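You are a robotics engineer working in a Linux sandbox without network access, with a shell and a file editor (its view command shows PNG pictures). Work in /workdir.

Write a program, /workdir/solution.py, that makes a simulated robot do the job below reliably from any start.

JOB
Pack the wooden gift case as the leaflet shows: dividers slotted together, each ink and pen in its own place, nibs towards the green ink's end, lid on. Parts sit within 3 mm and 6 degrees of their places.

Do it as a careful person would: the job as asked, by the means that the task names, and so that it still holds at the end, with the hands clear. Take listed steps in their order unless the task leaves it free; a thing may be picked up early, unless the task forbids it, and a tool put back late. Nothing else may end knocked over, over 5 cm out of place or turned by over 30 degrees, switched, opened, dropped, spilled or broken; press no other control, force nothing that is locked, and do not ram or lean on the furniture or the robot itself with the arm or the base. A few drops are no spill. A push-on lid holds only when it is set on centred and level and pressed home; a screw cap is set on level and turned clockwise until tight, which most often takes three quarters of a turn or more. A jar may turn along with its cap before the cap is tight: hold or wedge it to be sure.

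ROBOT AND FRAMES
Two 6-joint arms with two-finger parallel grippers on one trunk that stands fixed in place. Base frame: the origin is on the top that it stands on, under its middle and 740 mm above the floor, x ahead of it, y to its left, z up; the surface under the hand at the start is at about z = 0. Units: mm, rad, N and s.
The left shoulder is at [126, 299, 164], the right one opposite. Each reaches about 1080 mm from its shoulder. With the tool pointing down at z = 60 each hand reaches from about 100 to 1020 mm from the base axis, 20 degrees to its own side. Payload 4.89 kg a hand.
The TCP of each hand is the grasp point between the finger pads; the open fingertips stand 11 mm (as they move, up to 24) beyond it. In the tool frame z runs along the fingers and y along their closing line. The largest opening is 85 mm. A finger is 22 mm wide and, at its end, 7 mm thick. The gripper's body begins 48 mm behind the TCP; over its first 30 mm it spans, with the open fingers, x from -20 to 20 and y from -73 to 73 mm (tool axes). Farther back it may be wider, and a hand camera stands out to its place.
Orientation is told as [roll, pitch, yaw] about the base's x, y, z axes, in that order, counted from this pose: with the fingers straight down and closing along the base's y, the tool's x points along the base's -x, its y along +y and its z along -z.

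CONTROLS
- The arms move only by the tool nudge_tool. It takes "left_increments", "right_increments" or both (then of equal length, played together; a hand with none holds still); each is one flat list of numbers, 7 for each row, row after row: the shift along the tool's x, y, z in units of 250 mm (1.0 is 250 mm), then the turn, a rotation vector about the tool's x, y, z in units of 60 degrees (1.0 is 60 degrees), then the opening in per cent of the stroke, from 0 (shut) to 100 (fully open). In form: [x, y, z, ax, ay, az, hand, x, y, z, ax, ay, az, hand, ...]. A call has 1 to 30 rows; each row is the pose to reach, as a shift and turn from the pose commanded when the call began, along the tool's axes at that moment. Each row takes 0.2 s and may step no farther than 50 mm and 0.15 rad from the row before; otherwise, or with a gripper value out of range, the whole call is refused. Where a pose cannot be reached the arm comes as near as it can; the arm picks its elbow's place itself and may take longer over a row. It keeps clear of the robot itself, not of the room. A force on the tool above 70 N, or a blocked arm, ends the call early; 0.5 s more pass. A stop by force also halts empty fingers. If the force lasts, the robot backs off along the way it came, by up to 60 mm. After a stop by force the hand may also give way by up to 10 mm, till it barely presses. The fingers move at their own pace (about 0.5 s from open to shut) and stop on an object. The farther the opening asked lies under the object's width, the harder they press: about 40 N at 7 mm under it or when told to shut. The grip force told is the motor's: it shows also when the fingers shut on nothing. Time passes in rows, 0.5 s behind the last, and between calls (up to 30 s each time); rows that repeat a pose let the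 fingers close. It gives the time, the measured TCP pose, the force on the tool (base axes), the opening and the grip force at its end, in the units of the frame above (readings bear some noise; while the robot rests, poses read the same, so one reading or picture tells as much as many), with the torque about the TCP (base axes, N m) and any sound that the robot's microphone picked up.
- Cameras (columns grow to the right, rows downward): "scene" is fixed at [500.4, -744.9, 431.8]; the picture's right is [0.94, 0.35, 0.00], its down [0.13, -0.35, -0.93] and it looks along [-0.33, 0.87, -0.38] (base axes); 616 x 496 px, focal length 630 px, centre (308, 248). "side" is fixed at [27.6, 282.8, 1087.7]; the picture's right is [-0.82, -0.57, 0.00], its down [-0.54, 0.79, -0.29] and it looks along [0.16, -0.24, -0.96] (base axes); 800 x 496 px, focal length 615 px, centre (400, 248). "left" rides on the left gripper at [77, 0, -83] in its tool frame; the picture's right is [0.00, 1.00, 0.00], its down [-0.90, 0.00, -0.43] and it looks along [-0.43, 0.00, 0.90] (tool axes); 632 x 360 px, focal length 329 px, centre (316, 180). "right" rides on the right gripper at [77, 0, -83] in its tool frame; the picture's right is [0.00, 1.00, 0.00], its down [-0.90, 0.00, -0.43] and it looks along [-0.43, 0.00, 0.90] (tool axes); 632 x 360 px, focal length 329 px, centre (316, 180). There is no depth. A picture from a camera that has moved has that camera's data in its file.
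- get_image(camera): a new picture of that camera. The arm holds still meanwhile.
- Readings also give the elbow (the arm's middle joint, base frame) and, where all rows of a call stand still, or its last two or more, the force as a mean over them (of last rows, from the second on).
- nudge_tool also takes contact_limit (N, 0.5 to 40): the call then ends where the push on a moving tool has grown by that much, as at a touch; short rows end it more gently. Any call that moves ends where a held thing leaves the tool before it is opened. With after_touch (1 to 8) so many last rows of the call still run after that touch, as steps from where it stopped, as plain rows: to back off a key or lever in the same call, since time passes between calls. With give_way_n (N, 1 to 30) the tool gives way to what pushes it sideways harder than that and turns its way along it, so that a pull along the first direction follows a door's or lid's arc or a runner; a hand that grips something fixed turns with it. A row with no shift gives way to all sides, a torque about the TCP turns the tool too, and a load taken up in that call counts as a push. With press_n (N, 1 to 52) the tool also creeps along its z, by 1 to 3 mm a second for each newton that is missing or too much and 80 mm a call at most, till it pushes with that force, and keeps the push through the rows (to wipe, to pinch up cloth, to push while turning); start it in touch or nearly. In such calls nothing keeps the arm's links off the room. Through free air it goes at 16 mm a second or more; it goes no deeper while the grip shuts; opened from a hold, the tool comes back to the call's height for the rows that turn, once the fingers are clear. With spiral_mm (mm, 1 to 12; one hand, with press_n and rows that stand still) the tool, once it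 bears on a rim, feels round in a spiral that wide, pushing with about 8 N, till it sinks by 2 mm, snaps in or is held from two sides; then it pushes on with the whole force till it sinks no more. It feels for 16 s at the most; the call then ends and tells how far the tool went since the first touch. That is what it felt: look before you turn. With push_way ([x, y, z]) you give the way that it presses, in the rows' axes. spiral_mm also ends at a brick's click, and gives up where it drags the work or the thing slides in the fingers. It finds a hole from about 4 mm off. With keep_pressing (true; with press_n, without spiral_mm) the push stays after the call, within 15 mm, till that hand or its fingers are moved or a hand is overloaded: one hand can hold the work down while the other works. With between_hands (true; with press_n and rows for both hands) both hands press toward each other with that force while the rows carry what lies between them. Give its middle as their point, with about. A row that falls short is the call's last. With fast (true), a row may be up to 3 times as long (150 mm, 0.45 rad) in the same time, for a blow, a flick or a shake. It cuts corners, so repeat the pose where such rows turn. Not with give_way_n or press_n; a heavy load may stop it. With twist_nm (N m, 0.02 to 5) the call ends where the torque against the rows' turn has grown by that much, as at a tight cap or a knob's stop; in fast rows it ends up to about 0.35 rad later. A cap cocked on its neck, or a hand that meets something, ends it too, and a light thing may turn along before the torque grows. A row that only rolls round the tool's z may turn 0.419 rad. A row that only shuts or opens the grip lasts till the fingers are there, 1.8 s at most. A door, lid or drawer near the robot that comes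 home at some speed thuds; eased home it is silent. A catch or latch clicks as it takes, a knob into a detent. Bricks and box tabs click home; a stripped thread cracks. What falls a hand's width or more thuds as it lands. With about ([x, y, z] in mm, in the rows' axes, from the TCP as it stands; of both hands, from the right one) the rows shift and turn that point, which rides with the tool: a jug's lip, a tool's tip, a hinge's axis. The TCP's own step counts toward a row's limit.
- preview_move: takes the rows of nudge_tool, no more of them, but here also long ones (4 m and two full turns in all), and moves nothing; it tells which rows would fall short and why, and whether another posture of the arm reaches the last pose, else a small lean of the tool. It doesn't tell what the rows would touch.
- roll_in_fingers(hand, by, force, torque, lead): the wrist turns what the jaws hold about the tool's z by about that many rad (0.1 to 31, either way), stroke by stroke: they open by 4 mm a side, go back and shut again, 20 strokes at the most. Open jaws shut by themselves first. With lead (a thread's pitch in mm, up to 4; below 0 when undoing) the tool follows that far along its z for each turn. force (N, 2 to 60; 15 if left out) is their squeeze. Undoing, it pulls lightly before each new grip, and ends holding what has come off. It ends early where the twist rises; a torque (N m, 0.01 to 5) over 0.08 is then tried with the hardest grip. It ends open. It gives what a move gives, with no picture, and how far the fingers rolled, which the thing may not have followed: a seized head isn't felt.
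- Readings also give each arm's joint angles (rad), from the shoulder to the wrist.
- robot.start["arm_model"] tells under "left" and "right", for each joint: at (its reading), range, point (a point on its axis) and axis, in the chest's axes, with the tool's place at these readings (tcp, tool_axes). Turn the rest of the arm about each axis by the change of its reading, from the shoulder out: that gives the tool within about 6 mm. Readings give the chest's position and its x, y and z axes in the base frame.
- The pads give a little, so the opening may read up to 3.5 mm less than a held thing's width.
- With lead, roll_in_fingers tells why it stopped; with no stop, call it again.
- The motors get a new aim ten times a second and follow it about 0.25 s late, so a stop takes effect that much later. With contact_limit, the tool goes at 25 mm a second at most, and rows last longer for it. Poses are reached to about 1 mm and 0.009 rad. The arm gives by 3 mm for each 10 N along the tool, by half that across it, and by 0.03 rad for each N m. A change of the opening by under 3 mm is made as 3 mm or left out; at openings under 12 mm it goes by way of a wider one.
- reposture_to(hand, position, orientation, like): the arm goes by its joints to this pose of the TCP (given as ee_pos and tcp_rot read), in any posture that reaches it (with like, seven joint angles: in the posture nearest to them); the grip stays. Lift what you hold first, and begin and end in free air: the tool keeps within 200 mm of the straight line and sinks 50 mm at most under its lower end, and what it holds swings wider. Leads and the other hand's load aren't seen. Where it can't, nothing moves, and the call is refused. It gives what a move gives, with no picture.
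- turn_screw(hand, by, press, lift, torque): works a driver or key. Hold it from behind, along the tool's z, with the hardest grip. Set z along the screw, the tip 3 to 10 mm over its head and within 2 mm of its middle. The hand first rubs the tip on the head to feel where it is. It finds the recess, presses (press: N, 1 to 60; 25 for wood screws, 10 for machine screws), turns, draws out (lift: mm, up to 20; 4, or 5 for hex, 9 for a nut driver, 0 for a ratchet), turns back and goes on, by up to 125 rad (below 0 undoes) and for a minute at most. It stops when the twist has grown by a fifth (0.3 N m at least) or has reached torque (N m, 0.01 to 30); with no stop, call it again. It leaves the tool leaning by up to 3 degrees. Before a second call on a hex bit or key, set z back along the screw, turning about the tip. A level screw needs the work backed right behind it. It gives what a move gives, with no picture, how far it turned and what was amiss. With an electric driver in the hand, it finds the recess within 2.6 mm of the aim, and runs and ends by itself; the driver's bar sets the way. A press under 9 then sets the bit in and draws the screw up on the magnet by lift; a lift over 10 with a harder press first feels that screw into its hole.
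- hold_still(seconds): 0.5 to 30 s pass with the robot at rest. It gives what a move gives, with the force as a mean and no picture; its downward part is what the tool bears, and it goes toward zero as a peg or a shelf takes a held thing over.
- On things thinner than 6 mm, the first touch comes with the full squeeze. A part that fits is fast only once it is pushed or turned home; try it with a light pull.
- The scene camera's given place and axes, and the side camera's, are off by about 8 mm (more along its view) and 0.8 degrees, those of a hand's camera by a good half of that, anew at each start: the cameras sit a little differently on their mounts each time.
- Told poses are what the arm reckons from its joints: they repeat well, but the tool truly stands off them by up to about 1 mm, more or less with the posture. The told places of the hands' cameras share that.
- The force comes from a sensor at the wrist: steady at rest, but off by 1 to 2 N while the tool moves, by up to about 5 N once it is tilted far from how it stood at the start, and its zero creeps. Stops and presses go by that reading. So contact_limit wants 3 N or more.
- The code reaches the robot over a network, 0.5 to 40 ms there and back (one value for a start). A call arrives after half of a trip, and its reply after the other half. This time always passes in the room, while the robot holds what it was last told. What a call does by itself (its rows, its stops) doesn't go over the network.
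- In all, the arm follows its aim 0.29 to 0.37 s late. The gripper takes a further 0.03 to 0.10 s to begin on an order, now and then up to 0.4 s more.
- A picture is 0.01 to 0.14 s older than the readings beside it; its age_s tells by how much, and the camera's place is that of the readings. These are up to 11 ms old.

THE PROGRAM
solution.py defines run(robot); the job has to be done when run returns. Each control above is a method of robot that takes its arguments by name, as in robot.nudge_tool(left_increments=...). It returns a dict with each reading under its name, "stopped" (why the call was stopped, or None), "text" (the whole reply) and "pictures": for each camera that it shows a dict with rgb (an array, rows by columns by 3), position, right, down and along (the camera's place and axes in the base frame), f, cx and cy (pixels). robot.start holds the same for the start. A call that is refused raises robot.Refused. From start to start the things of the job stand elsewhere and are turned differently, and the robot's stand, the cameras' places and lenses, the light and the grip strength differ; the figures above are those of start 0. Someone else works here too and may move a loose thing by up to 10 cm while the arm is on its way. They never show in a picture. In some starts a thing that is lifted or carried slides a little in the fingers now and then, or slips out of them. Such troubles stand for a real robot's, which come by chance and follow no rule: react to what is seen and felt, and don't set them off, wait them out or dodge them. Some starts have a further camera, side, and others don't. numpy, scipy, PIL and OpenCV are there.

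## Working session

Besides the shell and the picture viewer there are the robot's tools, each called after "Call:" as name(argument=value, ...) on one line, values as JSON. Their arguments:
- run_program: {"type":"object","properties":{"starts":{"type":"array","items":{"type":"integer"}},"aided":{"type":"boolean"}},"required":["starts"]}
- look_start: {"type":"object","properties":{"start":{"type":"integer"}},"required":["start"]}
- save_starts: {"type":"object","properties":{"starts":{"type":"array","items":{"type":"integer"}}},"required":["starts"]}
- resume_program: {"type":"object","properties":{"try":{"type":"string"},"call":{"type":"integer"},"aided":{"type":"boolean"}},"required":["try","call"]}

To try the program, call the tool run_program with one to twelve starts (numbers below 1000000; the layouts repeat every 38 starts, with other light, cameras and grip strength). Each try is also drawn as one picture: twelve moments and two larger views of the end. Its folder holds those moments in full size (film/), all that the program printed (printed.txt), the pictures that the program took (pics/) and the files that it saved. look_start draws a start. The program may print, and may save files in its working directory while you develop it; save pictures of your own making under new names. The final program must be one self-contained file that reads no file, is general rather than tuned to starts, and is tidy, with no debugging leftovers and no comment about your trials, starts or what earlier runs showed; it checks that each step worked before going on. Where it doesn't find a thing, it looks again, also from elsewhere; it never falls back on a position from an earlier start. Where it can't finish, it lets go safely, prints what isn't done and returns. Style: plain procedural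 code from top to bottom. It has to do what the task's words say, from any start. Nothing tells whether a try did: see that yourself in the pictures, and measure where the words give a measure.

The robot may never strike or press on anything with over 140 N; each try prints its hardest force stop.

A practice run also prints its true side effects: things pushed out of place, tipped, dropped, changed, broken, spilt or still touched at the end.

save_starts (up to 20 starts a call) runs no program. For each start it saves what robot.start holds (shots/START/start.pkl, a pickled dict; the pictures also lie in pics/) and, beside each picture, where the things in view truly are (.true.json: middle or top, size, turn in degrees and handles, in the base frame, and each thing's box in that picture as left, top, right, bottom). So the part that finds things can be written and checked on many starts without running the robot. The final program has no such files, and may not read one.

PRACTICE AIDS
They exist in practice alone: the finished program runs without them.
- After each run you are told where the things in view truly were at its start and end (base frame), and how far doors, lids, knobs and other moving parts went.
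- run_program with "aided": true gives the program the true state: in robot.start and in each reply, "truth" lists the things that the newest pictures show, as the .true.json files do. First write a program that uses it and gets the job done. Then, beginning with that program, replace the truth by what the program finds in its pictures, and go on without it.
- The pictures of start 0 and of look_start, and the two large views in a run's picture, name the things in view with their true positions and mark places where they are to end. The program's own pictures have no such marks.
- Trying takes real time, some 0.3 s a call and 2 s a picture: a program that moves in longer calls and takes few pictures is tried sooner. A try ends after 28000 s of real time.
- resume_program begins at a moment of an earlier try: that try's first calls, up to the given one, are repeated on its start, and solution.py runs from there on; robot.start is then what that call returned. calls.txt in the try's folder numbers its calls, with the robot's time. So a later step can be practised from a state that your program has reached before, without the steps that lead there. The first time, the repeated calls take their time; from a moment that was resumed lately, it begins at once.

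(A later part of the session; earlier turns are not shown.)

```bash
cd /workdir && cat dev/p3_see.py dev/p4_find.py
```

```text
# ---------------------------------------------------------------- pictures and edges

def corners(low, high):
    return np.array([[x, y, z] for x in (low[0], high[0]) for y in (low[1], high[1]) for z in (low[2], high[2])], float)


def as_picture(shot, hand, opening):
    """A picture with its camera's data and a mask of what the fingers leave free."""
    rgb = shot["rgb"].astype(np.float32)
    picture = Record(rgb=rgb, grey=cv2.GaussianBlur(rgb.mean(axis=2), (0, 0), 0.6), hand=hand, f=shot["f"],
                     centre=vec(shot["cx"], shot["cy"]) - 0.5, position=np.array(shot["position"], float),
                     axes=Rotation.from_matrix(np.array([shot["right"], shot["down"], shot["along"]]).T).as_matrix(),
                     free=np.ones(rgb.shape[:2], np.uint8))
    if hand is not None:
        tip = 24 - 13 * (opening / 85) ** 2
        for side in (-1, 1):
            for low, high in (((-12, opening / 2 - 2, tip - 40), (12, opening / 2 + 10, tip)),
                              ((-15, opening / 2 - 2, tip - 58), (15, opening / 2 + 24, tip - 38))):
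                seen = (corners(low, high) * [1, side, 1] - CAMERA_AT) @ CAMERA_AXES
                outline = picture.centre + picture.f * seen[:, :2] / seen[:, 2:]
                cv2.fillConvexPoly(picture.free, cv2.convexHull(outline.astype(np.int32)), 0)
        picture.free = cv2.erode(picture.free, np.ones((7, 7), np.uint8))
    return picture


def take_picture(hand):
    return as_picture(now.robot.get_image(camera=hand)["pictures"][hand], hand, float(read(hand, "gripper_width")))


def camera_pose(picture, fault=None):
    """Where the camera truly is: the told pose, mended by the fault of its mount."""
    fault = now.mount_fault.get(picture.hand, np.zeros(6)) if fault is None else fault
    return picture.position + picture.axes @ fault[:3], picture.axes @ turned(fault[3:6])


def project(picture, points, fault=None):
    position, axes = camera_pose(picture, fault)
    seen = (points - position) @ axes
    return picture.centre + picture.f * seen[..., :2] / np.maximum(seen[..., 2:], 1.0)


def on_level(picture, pixels, height):
    """Where the sight lines through these pixels meet a level plane."""
    position, axes = camera_pose(picture)
    pixels = np.asarray(pixels, float)
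    rays = np.concatenate([(pixels - picture.centre) / picture.f, np.ones(pixels.shape[:-1] + (1,))], -1) @ axes.T
    return position + rays * (height - position[2]) / rays[..., 2:]


def sample(image, pixels):
    pixels = np.clip(pixels, -10, 5000).astype(np.float32)
    return cv2.remap(image, pixels[..., 0], pixels[..., 1], cv2.INTER_LINEAR, borderMode=cv2.BORDER_REPLICATE)


def in_sight(picture, pixels):
    height, width = picture.free.shape
    column, row = np.round(np.moveaxis(np.clip(pixels, -10, 5000), -1, 0)).astype(int)
    inside = (column >= 2) & (column < width - 2) & (row >= 2) & (row < height - 2)
    return inside & (picture.free[np.clip(row, 0, height - 1), np.clip(column, 0, width - 1)] > 0)


def edge(start, end, bright, spacing=3.0):
    """Points along a straight edge; each row holds the point, the edge's direction and the way to its bright side."""
    start, end = np.array(start, float), np.array(end, float)
    count = max(2, int(np.linalg.norm(end - start) / spacing))
    points = start + (np.arange(count)[:, None] + 0.5) / count * (end - start)
    return np.stack([points, np.tile(unit(end - start), (count, 1)), np.tile(np.array(bright, float), (count, 1))], 1)


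def placed(place, edges):
    """Edges of a thing that stands at place (x, y, yaw)."""
    moved = edges @ about_z(place[2]).T
    moved[:, 0, :2] += place[:2]
    return moved


def find_edges(picture, edges, reach, image=None, least=0.06, fault=None):
    """Looks up to reach pixels to either side of each edge point for the step from dark to bright."""
    image = picture.grey if image is None else image
    pixels = project(picture, edges[:, 0], fault)
    along, brighter = (project(picture, edges[:, 0] + edges[:, k], fault) - pixels for k in (1, 2))
    along /= np.linalg.norm(along, axis=1, keepdims=True) + 1e-9
    across = along[:, ::-1] * [1, -1]
    across *= np.where(np.sum(brighter * across, 1) < 0, -1, 1)[:, None]
    offsets = np.arange(-reach - 2, reach + 2.1, 0.5)
    lines = pixels[:, None] + offsets[:, None] * across[:, None]
    profile = np.mean([sample(image, lines + shift * along[:, None]) for shift in (-1.2, 0, 1.2)], axis=0)
    slope = profile[:, 2:] - profile[:, :-2]
    contrast = slope / (profile[:, 1:-1] + 12)
    peaks = (slope[:, 1:-1] >= slope[:, :-2]) & (slope[:, 1:-1] > slope[:, 2:]) & in_sight(picture, lines[:, 2:-2])
    best = np.argmax(peaks * contrast[:, 1:-1] * np.exp(-0.5 * (offsets[2:-2] / (reach + 1)) ** 2), axis=1)
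    rows = np.arange(len(edges))
    before, top, after = (slope[rows, best + k] for k in range(3))
    offset = offsets[best + 2] + 0.25 * (before - after) / np.minimum(before - 2 * top + after, -1e-6)
    visible = in_sight(picture, pixels)
    return Record(pixels=pixels + offset[:, None] * across, across=across, visible=visible,
                  found=visible & peaks[rows, best] & (contrast[rows, best + 1] > least))


def misses(picture, hits, points, fault=None):
    """How far, in pixels, the model's edge points lie inside the edges that were found for them."""
    return np.sum((project(picture, points, fault) - hits.pixels) * hits.across, axis=1)[hits.found]


def solve(misfit, values, likely, firmness, softness, rounds=6):
    """Robust least squares; firmness ties each value to its likely one."""
    for _ in range(rounds):
        miss = misfit(values)
        slopes = np.array([(misfit(values + step) - miss) * 1e4 for step in np.eye(len(values)) / 1e4])
        weighted = slopes / (1 + (miss / softness) ** 2)
        values = values - np.linalg.solve(weighted @ slopes.T + np.diag(firmness ** 2),
                                          weighted @ miss + firmness ** 2 * (values - likely))
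    return values


# ---------------------------------------------------------------- finding things

MOUNT_FIRMNESS = np.array([0.2, 0.2, 0.12, 90, 90, 90])
EDGE_BIAS = 0.22        # blur shifts a bright edge outward by this many pixels
CASE = Record(name="case", half=vec(95, 83), top=29.0, blueness=(0.7, 1.2), knob=(0.9, 1.1))
WALL, LINER_TOP = 5.0, 35.0
LID = Record(name="lid", half=vec(95, 83), top=34.0, blueness=(0.75, 1.6), knob=(0.3, 0.78))
RACK = Record(name="divider rack", half=vec(110, 100), top=12.0, blueness=(0.2, 0.68), knob=(0, 9))
REST = Record(name="pen rest", half=vec(70, 50), top=6.0, blueness=(0.2, 0.68), knob=(0, 9))


def level_view(picture, image, place, height, half, pitch):
    """The image laid out on a level plane round place; columns run along the place's x and rows along its y."""
    position, axes = camera_pose(picture)
    count = 2 * np.round(np.array(half) / pitch).astype(int) + 1
    frame = about_z(place[2]) * pitch
    first = vec(place[0], place[1], height) - frame[:, :2] @ (count // 2)
    lens = np.array([[picture.f, 0, picture.centre[0]], [0, picture.f, picture.centre[1]], [0, 0, 1]])
    warp = lens @ axes.T @ np.column_stack([frame[:, 0], frame[:, 1], first - position])
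    return cv2.warpPerspective(image, warp, (int(count[0]), int(count[1])), flags=cv2.INTER_LINEAR | cv2.WARP_INVERSE_MAP)


def to_base(place, point):
    return point @ about_z(place[2]).T + vec(place[0], place[1], 0)


def to_local(place, point):
    return (point - vec(place[0], place[1], 0)) @ about_z(place[2])


def below(picture):
    """The place on the table at the picture's middle."""
    return np.append(on_level(picture, picture.centre, 0.0)[:2], 0.0)


def box_guesses(picture, box, count=4):
    """Places where the outline of a bright box of this size stands out from the dark table."""
    pitch, cells = 3.0, 140
    brightness = cv2.GaussianBlur(np.log(picture.grey + 12), (0, 0), 0.8)
    free = cv2.erode(picture.free, np.ones((9, 9), np.uint8), borderValue=0).astype(np.float32)
    along = np.arange(-cells, cells + 1) * pitch
    guesses = []
    for yaw in np.radians(np.arange(0, 180, 4)):
        place = below(picture) + [0, 0, yaw]
        eye = to_local(place, camera_pose(picture)[0])
        views = [[level_view(picture, image, place, height, (along[-1],) * 2, pitch) for image in (brightness, free)]
                 for height in (box.top, 0.0)]
        score = 0
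        for axis in (0, 1):
            rises = [np.gradient(view, axis=1 - axis) * (seen > 0.99) for view, seen in views]
            for sign in (-1, 1):
                faces_eye = (sign * (eye[axis] - along) > 0).reshape((1, -1) if axis == 0 else (-1, 1))
                step = np.clip(-sign * np.where(faces_eye, rises[1], rises[0]) * 5 - 0.2, 0, 1)
                length = int(2 * box.half[1 - axis] / pitch) | 1
                side = cv2.blur(step, (1, length) if axis == 0 else (length, 1))
                score = score + np.sqrt(np.maximum(np.roll(side, -sign * round(box.half[axis] / pitch), 1 - axis), 0) + 0.05)
        for _ in range(count):
            row, column = np.unravel_index(np.argmax(score), score.shape)
            guesses.append((score[row, column], np.append(to_base(place, vec(along[column], along[row], 0))[:2], yaw)))
            score[max(row - 20, 0):row + 20, max(column - 20, 0):column + 20] = 0
    kept = []
    for _, place in sorted(guesses, key=lambda guess: -guess[0]):
        if all(np.hypot(*(place - other)[:2]) > 40 or abs(wrap(place[2] - other[2], np.pi)) > 0.5 for other in kept):
            kept.append(place)
    return kept[:count]


def box_outline(picture, box, place):
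    """The edges that a box shows against the table from this camera, in the box's own frame."""
    eye = to_local(place, camera_pose(picture)[0])
    edges = []
    for axis in (0, 1):
        for sign in (-1, 1):
            outward, lengthwise = sign * np.eye(3)[axis], np.eye(3)[1 - axis] * (box.half[1 - axis] - 3)
            slant = (box.half[axis] - eye @ outward) / (eye[2] - box.top)
            middle = outward * box.half[axis] + UP * box.top * (slant > 0)
            if box is CASE and slant > 0.95:
                middle, lengthwise = middle - WALL * outward + (LINER_TOP - box.top) * UP, 0.93 * lengthwise
            if box is not CASE or not 0.75 < slant <= 0.95:
                edges.append(edge(middle - lengthwise, middle + lengthwise, -outward))
    return np.vstack(edges)


def fit_box(pictures, box, place, reaches=(8, 4, 2, 2), mount_too=False):
    """Fits a box's outline in the pictures, and if asked the camera's mount. Tells what share of the outline agrees."""
    values = np.append(place, now.mount_fault.get(pictures[0].hand, np.zeros(6))) if mount_too else place
    firmness = np.append([0.01, 0.01, 0.5], MOUNT_FIRMNESS)[:len(values)]
    for reach in reaches:
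        outlines = [box_outline(picture, box, values) for picture in pictures]
        hits = [find_edges(picture, placed(values, outline), reach, fault=values[3:] if mount_too else None)
                for picture, outline in zip(pictures, outlines)]
        used = np.vstack([outline[hit.found] for outline, hit in zip(outlines, hits)])
        trust = np.where(used[:, 0, 2] == box.top, 1.0, 0.3)

        def misfit(tried):
            return trust * np.concatenate([misses(picture, hit, to_base(tried, outline[:, 0]), tried[3:] if mount_too else None)
                                           - EDGE_BIAS for picture, hit, outline in zip(pictures, hits, outlines)])

        values = solve(misfit, values, values * (np.arange(len(values)) < 3), firmness, max(0.3, reach / 4 - 0.2))
    good = np.abs(misfit(values) / trust) < 0.9
    firm = np.abs(used[good, 2, :2]).sum(axis=0).min() >= 15
    return Record(place=values[:3], fault=values[3:], share=good.sum() / max(sum(hit.visible.sum() for hit in hits), 1),
                  cover=firm * good.sum() / (len(pictures) * 4 * (box.half.sum() - 6) / 3))


def colour_at(picture, points):
    """The median colour that the picture shows at these points; NaN if they are hardly seen."""
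    pixels = project(picture, points)
    colours = sample(picture.rgb, pixels[None])[0][in_sight(picture, pixels)]
    return np.median(colours, axis=0) if len(colours) > len(points) / 4 else np.full(3, np.nan)


def looks_like(picture, box, place):
    """Tells the boxes apart: the racks are more orange than the table, and the lid has a brown knob in its middle."""
    spread = np.array([[x, y, 0] for x in np.linspace(-0.7, 0.7, 11) for y in np.linspace(-0.7, 0.7, 11)])
    outline = placed(place, box_outline(picture, box, place))
    inner, table, knob = (np.divide(*colour_at(picture, points)[[2, 0]] + 1) for points in (
        to_base(place, spread * np.append(box.half, 0) + 8 * UP), outline[:, 0] - 6 * outline[:, 2],
        to_base(place, 5 * CIRCLE + (box.top + 10) * UP)))
    return box.blueness[0] < inner / table < box.blueness[1] and box.knob[0] < knob / inner < box.knob[1]


def find_box(pictures, box):
    """The box's place from pictures that may show it anywhere, or None. Sightings that agree support each other."""
    sightings, best = [], (0.35, None)
    for picture in pictures:
        fits = [fit_box([picture], box, guess, mount_too=picture.hand not in now.mount_fault)
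                for guess in box_guesses(picture, box)]
        sightings += [(fit.share * fit.cover, fit.place, picture) for fit in fits
                      if fit.share * fit.cover > 0.35 and looks_like(picture, box, fit.place)]
        for score, place, seen_in in sightings:
            support = [other[0] for other in sightings if np.hypot(*(other[1] - place)[:2]) < 20 and other[2] is not seen_in]
            best = max(best, (score + 0.5 * max(support, default=0), place), key=lambda found: found[0])
        if best[0] > 1.15:
            break
    return best[1]


PEN_SHAPE = np.array([[-79, 0.5], [-77, 2.0], [-40, 2.8], [0, 3.2], [15, 3.3], [21, 3.6], [31, 5.2], [36, 5.4], [41, 4.6],
                      [44, 2.8], [49, 3.8], [54, 3.4], [60, 4.2], [66, 3.5], [73, 2.0], [79.5, 0.3]])
PEN_PITCH = 0.4


def pen_pattern():
    """Weights that reward glints and rims along a glass pen's outline and calm just outside it."""
    across, along = np.mgrid[-25:26, -213:214] * PEN_PITCH
    radius = np.interp(along, *PEN_SHAPE.T)
    outside = np.hypot(np.maximum(np.abs(across) - radius, 0), np.maximum(np.abs(along) - 79, 0))
    rim = (outside < 0.3) * (0.25 + (np.abs(across) > radius - 1.3))
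    calm = ((outside > 0.9) & (outside < 3.5)) * 1.0
    rim[along < -74] *= 3
    calm[(along < -79.5) & (np.abs(across) < 2.5)] = 3
    return (rim / rim.sum() - calm / calm.sum()).astype(np.float32)


def glassiness(picture, place, height, half):
    """A level view of how much each spot differs from its neighbours across the pen's way."""
    view = level_view(picture, np.log(picture.rgb + 15), place, height, half, PEN_PITCH)
    seen = level_view(picture, cv2.erode(picture.free, np.ones((5, 5)), borderValue=0), place, height, half, PEN_PITCH)
    view = cv2.GaussianBlur(view, (0, 0), sigmaX=1.2, sigmaY=0.5)
    rims = np.sqrt(np.abs(np.gradient(view, axis=0)).max(axis=2).clip(0.008, 0.1))
    hue = view[..., 2] - view[..., 0]
    body = np.sqrt(np.abs(hue - median_filter(hue, (61, 1), mode="reflect")).clip(0.02, 0.2))
    marks = rims + 0.4 * body
    return np.where(seen, marks - np.median(marks), 0).astype(np.float32)


def find_pen(pictures, place, height, reach, turns):
    """A mark for the best match of a pen within reach (along, across) of place, and its middle and its nib's way."""
    pattern, best = pen_pattern(), (0.0, place)
    half = (np.array(pattern.shape[::-1]) // 2) * PEN_PITCH + reach
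    view = np.mean([glassiness(picture, place, height, half + [3, 22]) for picture in pictures], axis=0)
    middle, size = np.array(view.shape[::-1]) // 2, 2 * np.round(half / PEN_PITCH).astype(int) + 1
    for turn in turns:
        spin = about_z(turn)[:2, :2]
        warp = np.column_stack([spin, middle - spin @ (size // 2)])
        marks = cv2.matchTemplate(cv2.warpAffine(view, warp, size.tolist(), flags=cv2.WARP_INVERSE_MAP | cv2.INTER_LINEAR),
                                  pattern, cv2.TM_CCORR)
        row, column = np.unravel_index(np.argmax(marks), marks.shape)
        if marks[row, column] > best[0]:
            shift = (vec(column, row) - np.array(marks.shape[::-1]) // 2) * PEN_PITCH
            best = marks[row, column], np.append(to_base(place, np.append(spin @ shift, 0))[:2], place[2] + turn)
    return best


CAP_TOP, DISC_RADIUS = 52.0, 8.75


def fit_cap(picture, middle, reach=3):
    """Fits the coloured disc on a bottle's white cap, at a known height. Gives its middle and colour, or None."""
    white = cv2.GaussianBlur(picture.rgb.min(axis=2), (0, 0), 0.5)
    for reach in (reach, 1.5):
        edges = np.stack([middle + DISC_RADIUS * CIRCLE, np.cross(UP, CIRCLE), CIRCLE], axis=1)
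        hits = find_edges(picture, edges, reach, white)
        if hits.found.sum() < 16:
            return None

        def misfit(tried):
            return misses(picture, hits, vec(tried[0], tried[1], middle[2]) + tried[2] * CIRCLE)

        likely = vec(middle[0], middle[1], DISC_RADIUS)
        fit = solve(misfit, likely, likely, vec(0.01, 0.01, 0.3), 0.6, rounds=3)
        middle = vec(fit[0], fit[1], middle[2])
    if (np.abs(misfit(fit)) < 0.8).sum() < 15 or abs(fit[2] - DISC_RADIUS) > 1.3:
        return None
    disc, ring = (colour_at(picture, middle + radius * CIRCLE) for radius in (4.5, fit[2] + 1.0))
    return Record(middle=middle, colour=disc / ring.max(), ring=ring, radius=fit[2])


def find_caps(picture, height=CAP_TOP):
    """Every upright bottle's cap that the picture shows."""
    place, pitch = below(picture), max(0.6, (camera_pose(picture)[0][2] - height) / 400)
    half = vec(340, 520) * pitch
    view = level_view(picture, picture.rgb * picture.free[..., None], place, height, half, pitch)
    white = view.min(axis=2)
    tint = 1 - (white + 10) / (view.max(axis=2) + 10)

    def around(image, radius, every):
        return np.array([np.roll(image, np.round(radius / pitch * way[:2]).astype(int), (1, 0)) for way in CIRCLE[::every]])

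    ring = np.median(around(cv2.dilate(white, np.ones((3, 3))), DISC_RADIUS + 1, 2), axis=0)
    ring_tint = np.sort(around(cv2.erode(tint, np.ones((3, 3))), DISC_RADIUS + 1, 2), axis=0)[-2]
    marks = np.minimum((ring - around(white, 5.5, 3).max(axis=0)) / (ring + 30), around(tint, 5.5, 3).min(axis=0) - ring_tint)
    marks = cv2.GaussianBlur(marks, (0, 0), 1.0)
    caps = []
    for row, column in np.argwhere((marks > 0.08) & (marks == cv2.dilate(marks, np.ones((21, 21))))):
        shift = (vec(column, row) - np.array(marks.shape[::-1]) // 2) * pitch
        cap = fit_cap(picture, vec(*(place[:2] + shift), height))
        if cap is not None:
            cap.mark = marks[row, column]
            caps.append(cap)
    return caps


INK_HUES = {"red": 1, "orange": 24, "yellow": 49, "green": 130, "teal": 182, "blue": 228, "purple": 270, "pink": 334}


def ink_of(cap):
    hue, saturation, _ = cv2.cvtColor(cap.colour.astype(np.float32)[None, None], cv2.COLOR_RGB2HSV)[0, 0]
    return min(INK_HUES, key=lambda ink: abs(wrap(hue - INK_HUES[ink], 360)) + 60 * abs(saturation - (0.4 if ink == "pink" else 0.72)))


def divider_end(picture, frame, half, reach):
    """By how much a divider's end at -x lies inward of where its frame puts it; None if no end is seen within reach."""
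    along, across = np.arange(reach + 8, -reach - 3, -0.1) - half, np.arange(-3.0, 3.1, 0.5)
    pixels = project(picture, frame[0] + along[:, None, None] * frame[1][:, 0] + across[:, None] * frame[1][:, 1])
    tones, seen = np.log(sample(picture.rgb, pixels) + 12), in_sight(picture, pixels)
    middle = tones[:, 4:9].mean(axis=1)
    flanks = np.maximum(*(np.linalg.norm(tones[:, side] - middle, axis=1) for side in (0, -1))).clip(0, 0.4)
    blur = int(np.clip(13 * np.linalg.norm(frame[0] - picture.position) / picture.f, 4, 20))
    marks = np.zeros(len(along))
    for k in range(80, len(along) - 30):
        step = np.linalg.norm(middle[k + blur] - middle[k - blur])
        drift = np.linalg.norm(middle[k - blur - 2] - np.median(middle[:k - blur], axis=0))
        marks[k] = seen[k + blur, 6] * (step - 0.8 * drift) * min(flanks[k - 40:k - blur].mean(), 0.2) * 5
    best = np.argmax(marks)
    return along[best] + half if marks[best] > 0.12 else None
```

```bash
cd /workdir && cat dev/p4z_fallen.py dev/p5_plan.py dev/p6_survey.py
```

```text
DIVIDER_HEIGHT = 29.0
DIVIDERS = {"long": Record(half=89.5, cuts=[(x, -7) for x in (-44, 0, 44)], liner=76),
            "notched": Record(half=77.5, cuts=[(x, -22) for x in (-32, 32)], liner=88)}


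def lying_frame(middle, yaw, depth):
    """The frame of a thing that lies on its side with its x along yaw and its middle so far below its top."""
    axes = about_z(yaw) @ turned([-np.pi / 2, 0, 0])
    return middle + depth * axes[:, 2], axes


def best_match(picture, image, target, height, reach, marks_of, turns):
    """The highest mark, and its place, over level views of the image round target that are turned in these ways."""
    best, pitch = (-np.inf, None), 1.5
    for turn in turns:
        place = vec(target[0], target[1], turn)
        view, seen = (level_view(picture, layer, place, height, (reach, reach), pitch)
                      for layer in (image, picture.free.astype(np.float32)))

        def patch(x, y, length, width):
            size, shift = (int(length / pitch) | 1, int(width / pitch) | 1), (-round(y / pitch), -round(x / pitch))
            share = cv2.blur(seen, size, borderType=cv2.BORDER_CONSTANT)[..., None]
            mean = cv2.blur(view * seen[..., None], size, borderType=cv2.BORDER_CONSTANT) / np.maximum(share, 0.01)
            return np.roll(np.where(share > 0.5, mean, np.nan), shift, (0, 1))

        marks = np.nan_to_num(marks_of(patch), nan=-9)
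        row, column = np.unravel_index(np.argmax(marks), marks.shape)
        if marks[row, column] > best[0]:
            shift = (vec(column, row) - len(marks) // 2) * pitch
            best = marks[row, column], np.append(to_base(place, np.append(shift, 0))[:2], turn)
    return best


def wood_image(picture, kind):
    """An image in which this kind of divider is brighter than both the rack and the table."""
    red, green, blue = np.moveaxis(cv2.GaussianBlur(picture.rgb, (0, 0), 0.7) + 12, 2, 0)
    return green * blue / red if kind == "long" else 100 * (red / green) ** 2.5


def divider_outline(picture, half, frame):
    """The edges that a lying divider shows against what is round it, in its own frame."""
    eye = (camera_pose(picture)[0] - frame[0]) @ frame[1]
    rim = [vec(-half, 0, 0), vec(half, 0, 0), vec(half, 0, -DIVIDER_HEIGHT), vec(-half, 0, -DIVIDER_HEIGHT)]
    edges = []
    for start, end in zip(rim, rim[1:] + rim[:1]):
        along = unit(end - start)
        inward = np.cross([0, 1, 0], along)
        face = vec(0, 2, 0) * np.sign(eye[1]) * np.sign((eye - start) @ inward)
        edges.append(edge(start + face + 3 * along, end + face - 3 * along, inward, 1 + 2 * abs(along[0])))
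    return np.vstack(edges)


def fit_divider(pictures, kind, frame):
    """Fits a lying divider's outline in pictures from several sides. Gives the share that agrees and its frame."""
    def moved(values):
        return frame[0] + values[:3], frame[1] @ turned(values[3:])

    values, images = np.zeros(6), [wood_image(picture, kind) for picture in pictures]
    for reach in (9, 6, 4, 2, 2):
        position, axes = moved(values)
        outlines = [divider_outline(picture, DIVIDERS[kind].half, (position, axes)) for picture in pictures]
        hits = [find_edges(picture, outline @ axes.T + [position, 0 * UP, 0 * UP], reach, image, 0.04)
                for picture, outline, image in zip(pictures, outlines, images)]

        def misfit(tried):
            position, axes = moved(tried)
            return np.concatenate([misses(picture, hit, outline[:, 0] @ axes.T + position)
                                   for picture, hit, outline in zip(pictures, hits, outlines)])

        values = solve(misfit, values, np.zeros(6), vec(0.02, 0.02, 0.05, 8, 2, 5), max(0.6, reach / 4))
    return (np.abs(misfit(values)) < 1.2).sum() / max(sum(hit.visible.sum() for hit in hits), 100), moved(values)


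def guess_divider(picture, kind, target, height):
    """The mark and place of the strip that looks most like a divider lying at this height."""
    half = DIVIDERS[kind].half

    def marks_of(patch):
        steps = [patch(x, 10 * side, half, 6) - patch(x, 19 * side, half, 6) for x in (-half / 2, half / 2) for side in (-1, 1)]
        steps += [patch(side * (half - 6), 0, 8, 22) - patch(side * (half + 6), 0, 8, 22) for side in (-1, 1)]
        return np.mean([np.nan_to_num(step[..., 0]).clip(-0.3, 0.3) for step in steps], axis=0)

    return best_match(picture, np.log(wood_image(picture, kind)).repeat(2).reshape(picture.free.shape + (2,)), target,
                      height, 230, marks_of, np.radians(np.arange(0, 180, 3)))


def find_divider(pictures, kind, target):
    """The frame of a divider that lies on its side near target, or None."""
    fits = []
    for height in (4, 16, 30):
        mark, place = guess_divider(pictures[0], kind, target, height)
        if mark > 0.08:
            fits.append(fit_divider(pictures, kind, lying_frame(np.append(place[:2], height - 2), place[2], DIVIDER_HEIGHT / 2)))
    share, frame = max(fits, key=lambda fit: fit[0], default=(0, None))
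    say("lying", share)
    if share < 0.5:
        return None
    flipped = frame[0] - DIVIDER_HEIGHT * frame[1][:, 2], frame[1] * [1, -1, -1]
    cuts = np.array([[x + across, 0, z + up] for x, z in DIVIDERS[kind].cuts for across in (-1, 0, 1) for up in (-4, 0, 4)])

    def brightness_in_cuts(way):
        return sum(np.log(sample(picture.grey, project(picture, cuts @ way[1].T + way[0])[None]) + 12).mean() for picture in pictures)

    return min((frame, flipped), key=brightness_in_cuts)

# ---------------------------------------------------------------- choosing poses

PARK_HEADINGS = (1.2, 0.5, 1.6, 2.25, 2.7)
ROUND_ABOUT = np.radians([0, 30, -30, 60, -60, 90, -90, 120, -120, 150, -150, 180])
HOVER = 78.0            # things are carried this far above where they stand


def park_pose(hand, heading):
    """The arm folded close to its base; heading counts outward from straight ahead."""
    bearing = SIDE[hand] * (heading - np.arcsin(WRIST_OFFSET / 230))
    return ARM_BASE[hand] * [1, 1, 0] + vec(230 * np.cos(bearing), 230 * np.sin(bearing), 320), tool_axes(SIDE[hand] * heading)


def parks(hand):
    poses = {heading: park_pose(hand, heading) for heading in PARK_HEADINGS}
    return {heading: all_balls(arm_shape(hand, *pose)) for heading, pose in poses.items() if clearance(hand, *pose) > 10}


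def park(hand, headings=PARK_HEADINGS):
    """Folds the arm at the first of these headings that it has a free way to, and tells whether there was one."""
    if now.parked[hand] in headings:
        return True
    rise(hand)
    for heading in headings:
        if try_travel(hand, *park_pose(hand, heading)):
            now.parked[hand] = heading
            return True
    return False


def take_turn(hand, heading=PARK_HEADINGS[0]):
    """Gets the other arm out of this hand's way."""
    other = other_hand(hand)
    if not (park(other, [heading]) or park(hand, PARK_HEADINGS[:3]) and park(other, [heading])):
        raise Trouble(f"the {other} arm cannot make way")
    now.busy, now.parked[hand] = hand, None


def rise(hand, height=125.0):
    position = now.aim[hand][0]
    if position[2] < height - 5:
        go(hand, position + (height - position[2]) * UP)


def ease(hand, pose, idle, rises=(0.0,)):
    """The room at a pose and above it, and a mark that also prefers an untwisted wrist."""
    room = min(clearance(hand, pose[0] + up * UP, pose[1], idle) for up in rises)
    return room, min(room, 25) - (3 * abs(arm_shape(hand, *pose).joints[5]) if room > -150 else 0)


def view_pose(target, distance, yaw, slant, aside=0.0):
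    axes = tool_axes(yaw, 0.447 - slant)
    return target - axes @ (CAMERA_AXES @ vec(aside, 0, distance) + CAMERA_AT), axes


def look_at(hand, target, distance, slant=0.15, yaws=None, aside=0.0):
    """Takes a picture of target from the nearest side that the arm can go to; None if there is none."""
    idle = idle_balls(hand)
    if yaws is None:
        yaws = tool_angles(now.aim[hand][1])[0] + ROUND_ABOUT
    for more_slant in (0, 0.25, -0.3):
        for yaw in yaws:
            pose = view_pose(target, distance, yaw, slant + more_slant, aside)
            if pose[0][2] > 95 and clearance(hand, *pose, idle) > 8:
                rise(hand)
                if try_travel(hand, *pose):
                    return take_picture(hand)
    return None


def best_viewer(target, distance, hands=HANDS):
    """Makes room for the hand that has the freest view of target, and tells which it is."""
    poses = [view_pose(target, distance, yaw, 0.15) for yaw in ROUND_ABOUT]
    _, hand, heading = max((min(sum(clearance(hand, *pose, idle) > 8 for pose in poses), 9) + 3 * (hand == now.busy)
                            + (heading == now.parked[other_hand(hand)]) - 0.1 * heading - 9 * (clearance(hand, *poses[0]) < -150),
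                            hand, heading) for hand in hands for heading, idle in parks(other_hand(hand)).items())
    take_turn(hand, heading)
    return hand


def grip(along, middle, lowest, lean, yaw=0.0):
    """An item's frame as the hand sees it, when pinched at (along, 0, middle) with the fingertips down to lowest."""
    axes = tool_axes(yaw, lean)
    beyond = (middle - lowest - 11 * abs(np.sin(lean))) / np.cos(lean)
    return -axes.T @ (vec(along, 0, middle) + (beyond - TIP_REACH) * axes[:, 2]), axes.T


def tool_for(held, frame):
    """The tool's pose at which a held item has this frame."""
    axes = frame[1] @ held[1].T
    return frame[0] - axes @ held[0], axes


def held_as(hand, frame):
    position, axes = tool_pose(hand)
    return (frame[0] - position) @ axes, axes.T @ frame[1]


def frame_of(hand, held):
    position, axes = tool_pose(hand)
    return position + axes @ held[0], axes @ held[1]


def plan_move(grips, sources, goals):
    """Chooses hand and grip and parks the other arm to suit. Sources and goals list an item's equivalent frames."""
    options = [(cost + (hand != now.busy) + 0.6 * (heading != now.parked[other_hand(hand)]) + 0.3 * heading, hand, heading, idle, held)
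               for hand in HANDS for heading, idle in parks(other_hand(hand)).items() for cost, held in grips]
    best = Record(cost=np.inf)
    for cost, hand, heading, idle, held in sorted(options, key=lambda option: option[0]):
        chosen, room = [], 25.0
        for frames in (sources, goals):
            if cost + (25 - room) / 4 < best.cost and room > 2:
                marks = [ease(hand, tool_for(held, frame), idle, (0, HOVER)) for frame in frames]
                index = int(np.argmax([mark for _, mark in marks]))
                chosen, room = chosen + [index], min(room, marks[index][0])
        if len(chosen) == 2 and cost + (25 - room) / 4 < best.cost and room > 2:
            best = Record(cost=cost + (25 - room) / 4, hand=hand, heading=heading, held=held, source=chosen[0], goal=chosen[1])
    if best.cost == np.inf:
        raise Trouble("neither hand can make this move")
    take_turn(best.hand, best.heading)
    return best


# ---------------------------------------------------------------- looking round

RACKED_TOP = 33.0
STATIONS = {"left": ((330, 330, 0.3), (330, 60, 0.0), (240, 100, 0.55), (260, -80, 0.3)),
            "right": ((350, -560, 0.7), (330, -380, 0.05), (280, -400, 0.3), (250, -120, 0.3), (200, -120, 0.6))}


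def look_round(hand, shift=(0, 0)):
    """Pictures of this hand's side of the table from high above."""
    take_turn(hand)
    rise(hand)
    pictures = []
    for x, y, lean in STATIONS[hand]:
        axes = tool_axes(0, lean)
        pose = vec(x + shift[0], y + shift[1], 430) - axes @ CAMERA_AT, axes
        if clearance(hand, *pose, idle_balls(hand)) > 8 and try_travel(hand, *pose):
            pictures.append(take_picture(hand))
    return pictures


def without(picture, low, high, frame):
    """The picture with a block that has this frame masked out."""
    masked = Record(**vars(picture))
    masked.free = picture.free.copy()
    outline = project(picture, corners(low, high) @ frame[1].T + frame[0])
    cv2.fillConvexPoly(masked.free, cv2.convexHull(np.clip(outline, -3000, 3000).astype(np.int32)), 0)
    return masked


def frame_at(place, x=0.0, y=0.0, z=0.0, yaw=0.0):
    return to_base(place, vec(x, y, z)), about_z(place[2] + yaw)


def without_box(picture, box, place, margin=8.0):
    return without(picture, np.append(-box.half - margin, 0), np.append(box.half + margin, box.top), frame_at(place))


def leaflet_balls(pictures):
    """Balls that cover the leaflet, a white board that leans back from a straight foot line."""
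    middle, half, pitch = vec(620, 0, 0), vec(200, 480), 4.0
    white = 0
    for picture in pictures:
        pale = (picture.rgb.min(axis=2) > 0.8 * picture.rgb.max(axis=2)) & (picture.grey > 2.2 * np.percentile(picture.grey, 25))
        white = np.maximum(white, level_view(picture, pale * picture.free, middle, 0, half, pitch))
    patches = cv2.morphologyEx(cv2.morphologyEx(white, cv2.MORPH_CLOSE, np.ones((4, 4))), cv2.MORPH_OPEN, np.ones((20, 3)))
    wide = np.flatnonzero(patches.sum(axis=0) * pitch > 180)
    if len(wide) == 0:
        return NOTHING
    foot = wide[0] * pitch + middle[0] - half[0]
    span = np.flatnonzero(patches[:, wide[0]:wide[0] + 10].any(axis=1)) * pitch + middle[1] - half[1]
    return np.vstack([balls(vec(foot + 16, y, 0), vec(foot + 166, y, 235), 25, 10)
                      for y in np.linspace(span[0] + 10, span[-1] - 10, int(np.ptp(span) / 30) + 2)])


def calibrate(hand):
    """Finds how this hand's camera sits on its mount, from the case's rim seen from several sides."""
    target = np.append(now.case[:2], CASE.top)
    best_viewer(target, 250, [hand])
    heading = np.arctan2(*(target - ARM_BASE[hand])[1::-1]) + SIDE[hand] * 0.3
    pictures = []
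    for turn, distance, slant, aside in ((0, 280, 0.1, 0), (-1.5, 260, 0.1, 70), (-2.3, 210, 0.05, 0), (-0.7, 300, 0.3, -90),
                                         (0, 200, 0.2, 0), (0.7, 300, 0.3, 90), (1.5, 260, 0.1, -70), (2.3, 210, 0.25, 0)):
        picture = look_at(hand, target, distance, slant, heading + turn + vec(0, 0.3, -0.3), aside)
        if picture is not None:
            pictures.append(picture)
    if len(pictures) < 3:
        raise Trouble(f"the {hand} camera cannot see the case from enough sides")
    places = [now.case] + [place for place in (find_box([picture], CASE) for picture in pictures[:3]) if place is not None]
    fit = max((fit_box(pictures, CASE, place, (10, 6, 3, 2, 2), mount_too=True) for place in places), key=lambda fit: fit.share)
    if fit.share < 0.8:
        raise Trouble(f"the {hand} camera could not be measured against the case")
    now.mount_fault[hand], now.case = fit.fault, nearest_turn(fit.place, now.case)


def nearest_turn(place, earlier):
    """A box is the same after a half turn: keeps the yaw that it had before."""
    return vec(place[0], place[1], earlier[2] + wrap(place[2] - earlier[2], np.pi))


def search(box, pictures, hands, known=()):
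    """Finds a box in these pictures, else in new ones from other places."""
    for hand, shift in [(None, None)] + [(hand, shift) for shift in ((70, 60), (-30, -70)) for hand in hands]:
        if hand is not None:
            pictures = look_round(hand, shift)
        for other in known:
            pictures = [without_box(picture, *other) for picture in pictures]
        place = find_box(pictures, box)
        if place is not None:
            return place
    raise Trouble(f"the {box.name} was not found")


def track(picture, box, earlier):
    """A box's place in a picture, at or near where it was before; None if it is not seen well."""
    fit = fit_box([picture], box, earlier, (6, 3, 2, 2))
    if fit.share < 0.8 or fit.cover == 0:
        fits = [fit_box([picture], box, guess) for guess in box_guesses(picture, box) if np.hypot(*(guess - earlier)[:2]) < 150]
        fit = max([fit] + fits, key=lambda fit: fit.share * fit.cover)
    return nearest_turn(fit.place, earlier) if fit.share > 0.65 and fit.cover > 0.3 else None


def look_for(hand, box, earlier, hide=lambda picture: picture, yaw=None):
    """Measures a box from above, from ever higher and from other sides until it shows well."""
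    yaw = tool_angles(now.aim[hand][1])[0] if yaw is None else yaw
    for distance, turn in ((240, 0), (330, 0), (420, 0.8), (330, -1.6)):
        picture = look_at(hand, np.append(earlier[:2], box.top), distance, 0.25, yaw + turn + ROUND_ABOUT)
        place = None if picture is None else track(hide(picture), box, earlier)
        if place is not None and np.hypot(*(place - earlier)[:2]) < 30:
            return place, picture
        earlier = earlier if place is None else place
    raise Trouble(f"the {box.name} is not where it was")


def note_inks(pictures):
    """Notes where each bottle outside the case stands, from the picture that sees it most nearly from above."""
    sightings = [(np.hypot(*(cap.middle - picture.position)[:2]), cap) for picture in pictures for cap in find_caps(picture)
                 if np.any(np.abs(to_local(now.case, cap.middle)[:2]) > CASE.half + 8)]
    for _, cap in sorted(sightings, key=lambda sighting: -sighting[0]):
        now.inks[ink_of(cap)] = cap.middle
    return {ink_of(cap) for _, cap in sightings}


def sort_rack(picture):
    """Which slot of the rack holds which kind of divider: the long ones are paler than the rack, the notched ones redder."""
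    def greenness(across, height):
        points = [to_base(now.rack, vec(along, across, height)) for along in np.linspace(-70, 70, 40)]
        colour = colour_at(picture, np.array(points))
        return colour[1] / colour[0]

    rack = np.nanmedian([greenness(across, RACK.top) for across in (-94, -60, -20, 20, 60, 94)])
    shades = {across: greenness(across, RACKED_TOP) / rack for across in (-80, -40, 0, 40, 80)}
    say(np.array(list(shades.values())))
    order = sorted(shades, key=shades.get)
    return {"long": sorted(order[3:]), "notched": sorted(order[:3])}


def survey():
    for hand in HANDS:
        rise(hand, 340)
    right, left = look_round("right"), look_round("left")
    now.case = search(CASE, left + right, HANDS)
    now.rack = search(RACK, left, HANDS)
    known = [(RACK, now.rack), (CASE, now.case)]
    now.rest, now.lid = search(REST, left, ["left"], known), search(LID, right + left, HANDS[::-1], known)
    now.bounds = vec(now.rack[0] + 440, now.rack[1] + 570)
    now.tall_things = leaflet_balls([without_box(without_box(picture, CASE, now.case, 20), LID, now.lid, 20) for picture in left])
    for hand in HANDS:
        calibrate(hand)
    now.inks = {}
    note_inks(right + left)
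    take_turn("left")
    now.rest, _ = look_for("left", REST, now.rest)
    now.rack, picture = look_for("left", RACK, now.rack)
    now.slots = sort_rack(picture)
```

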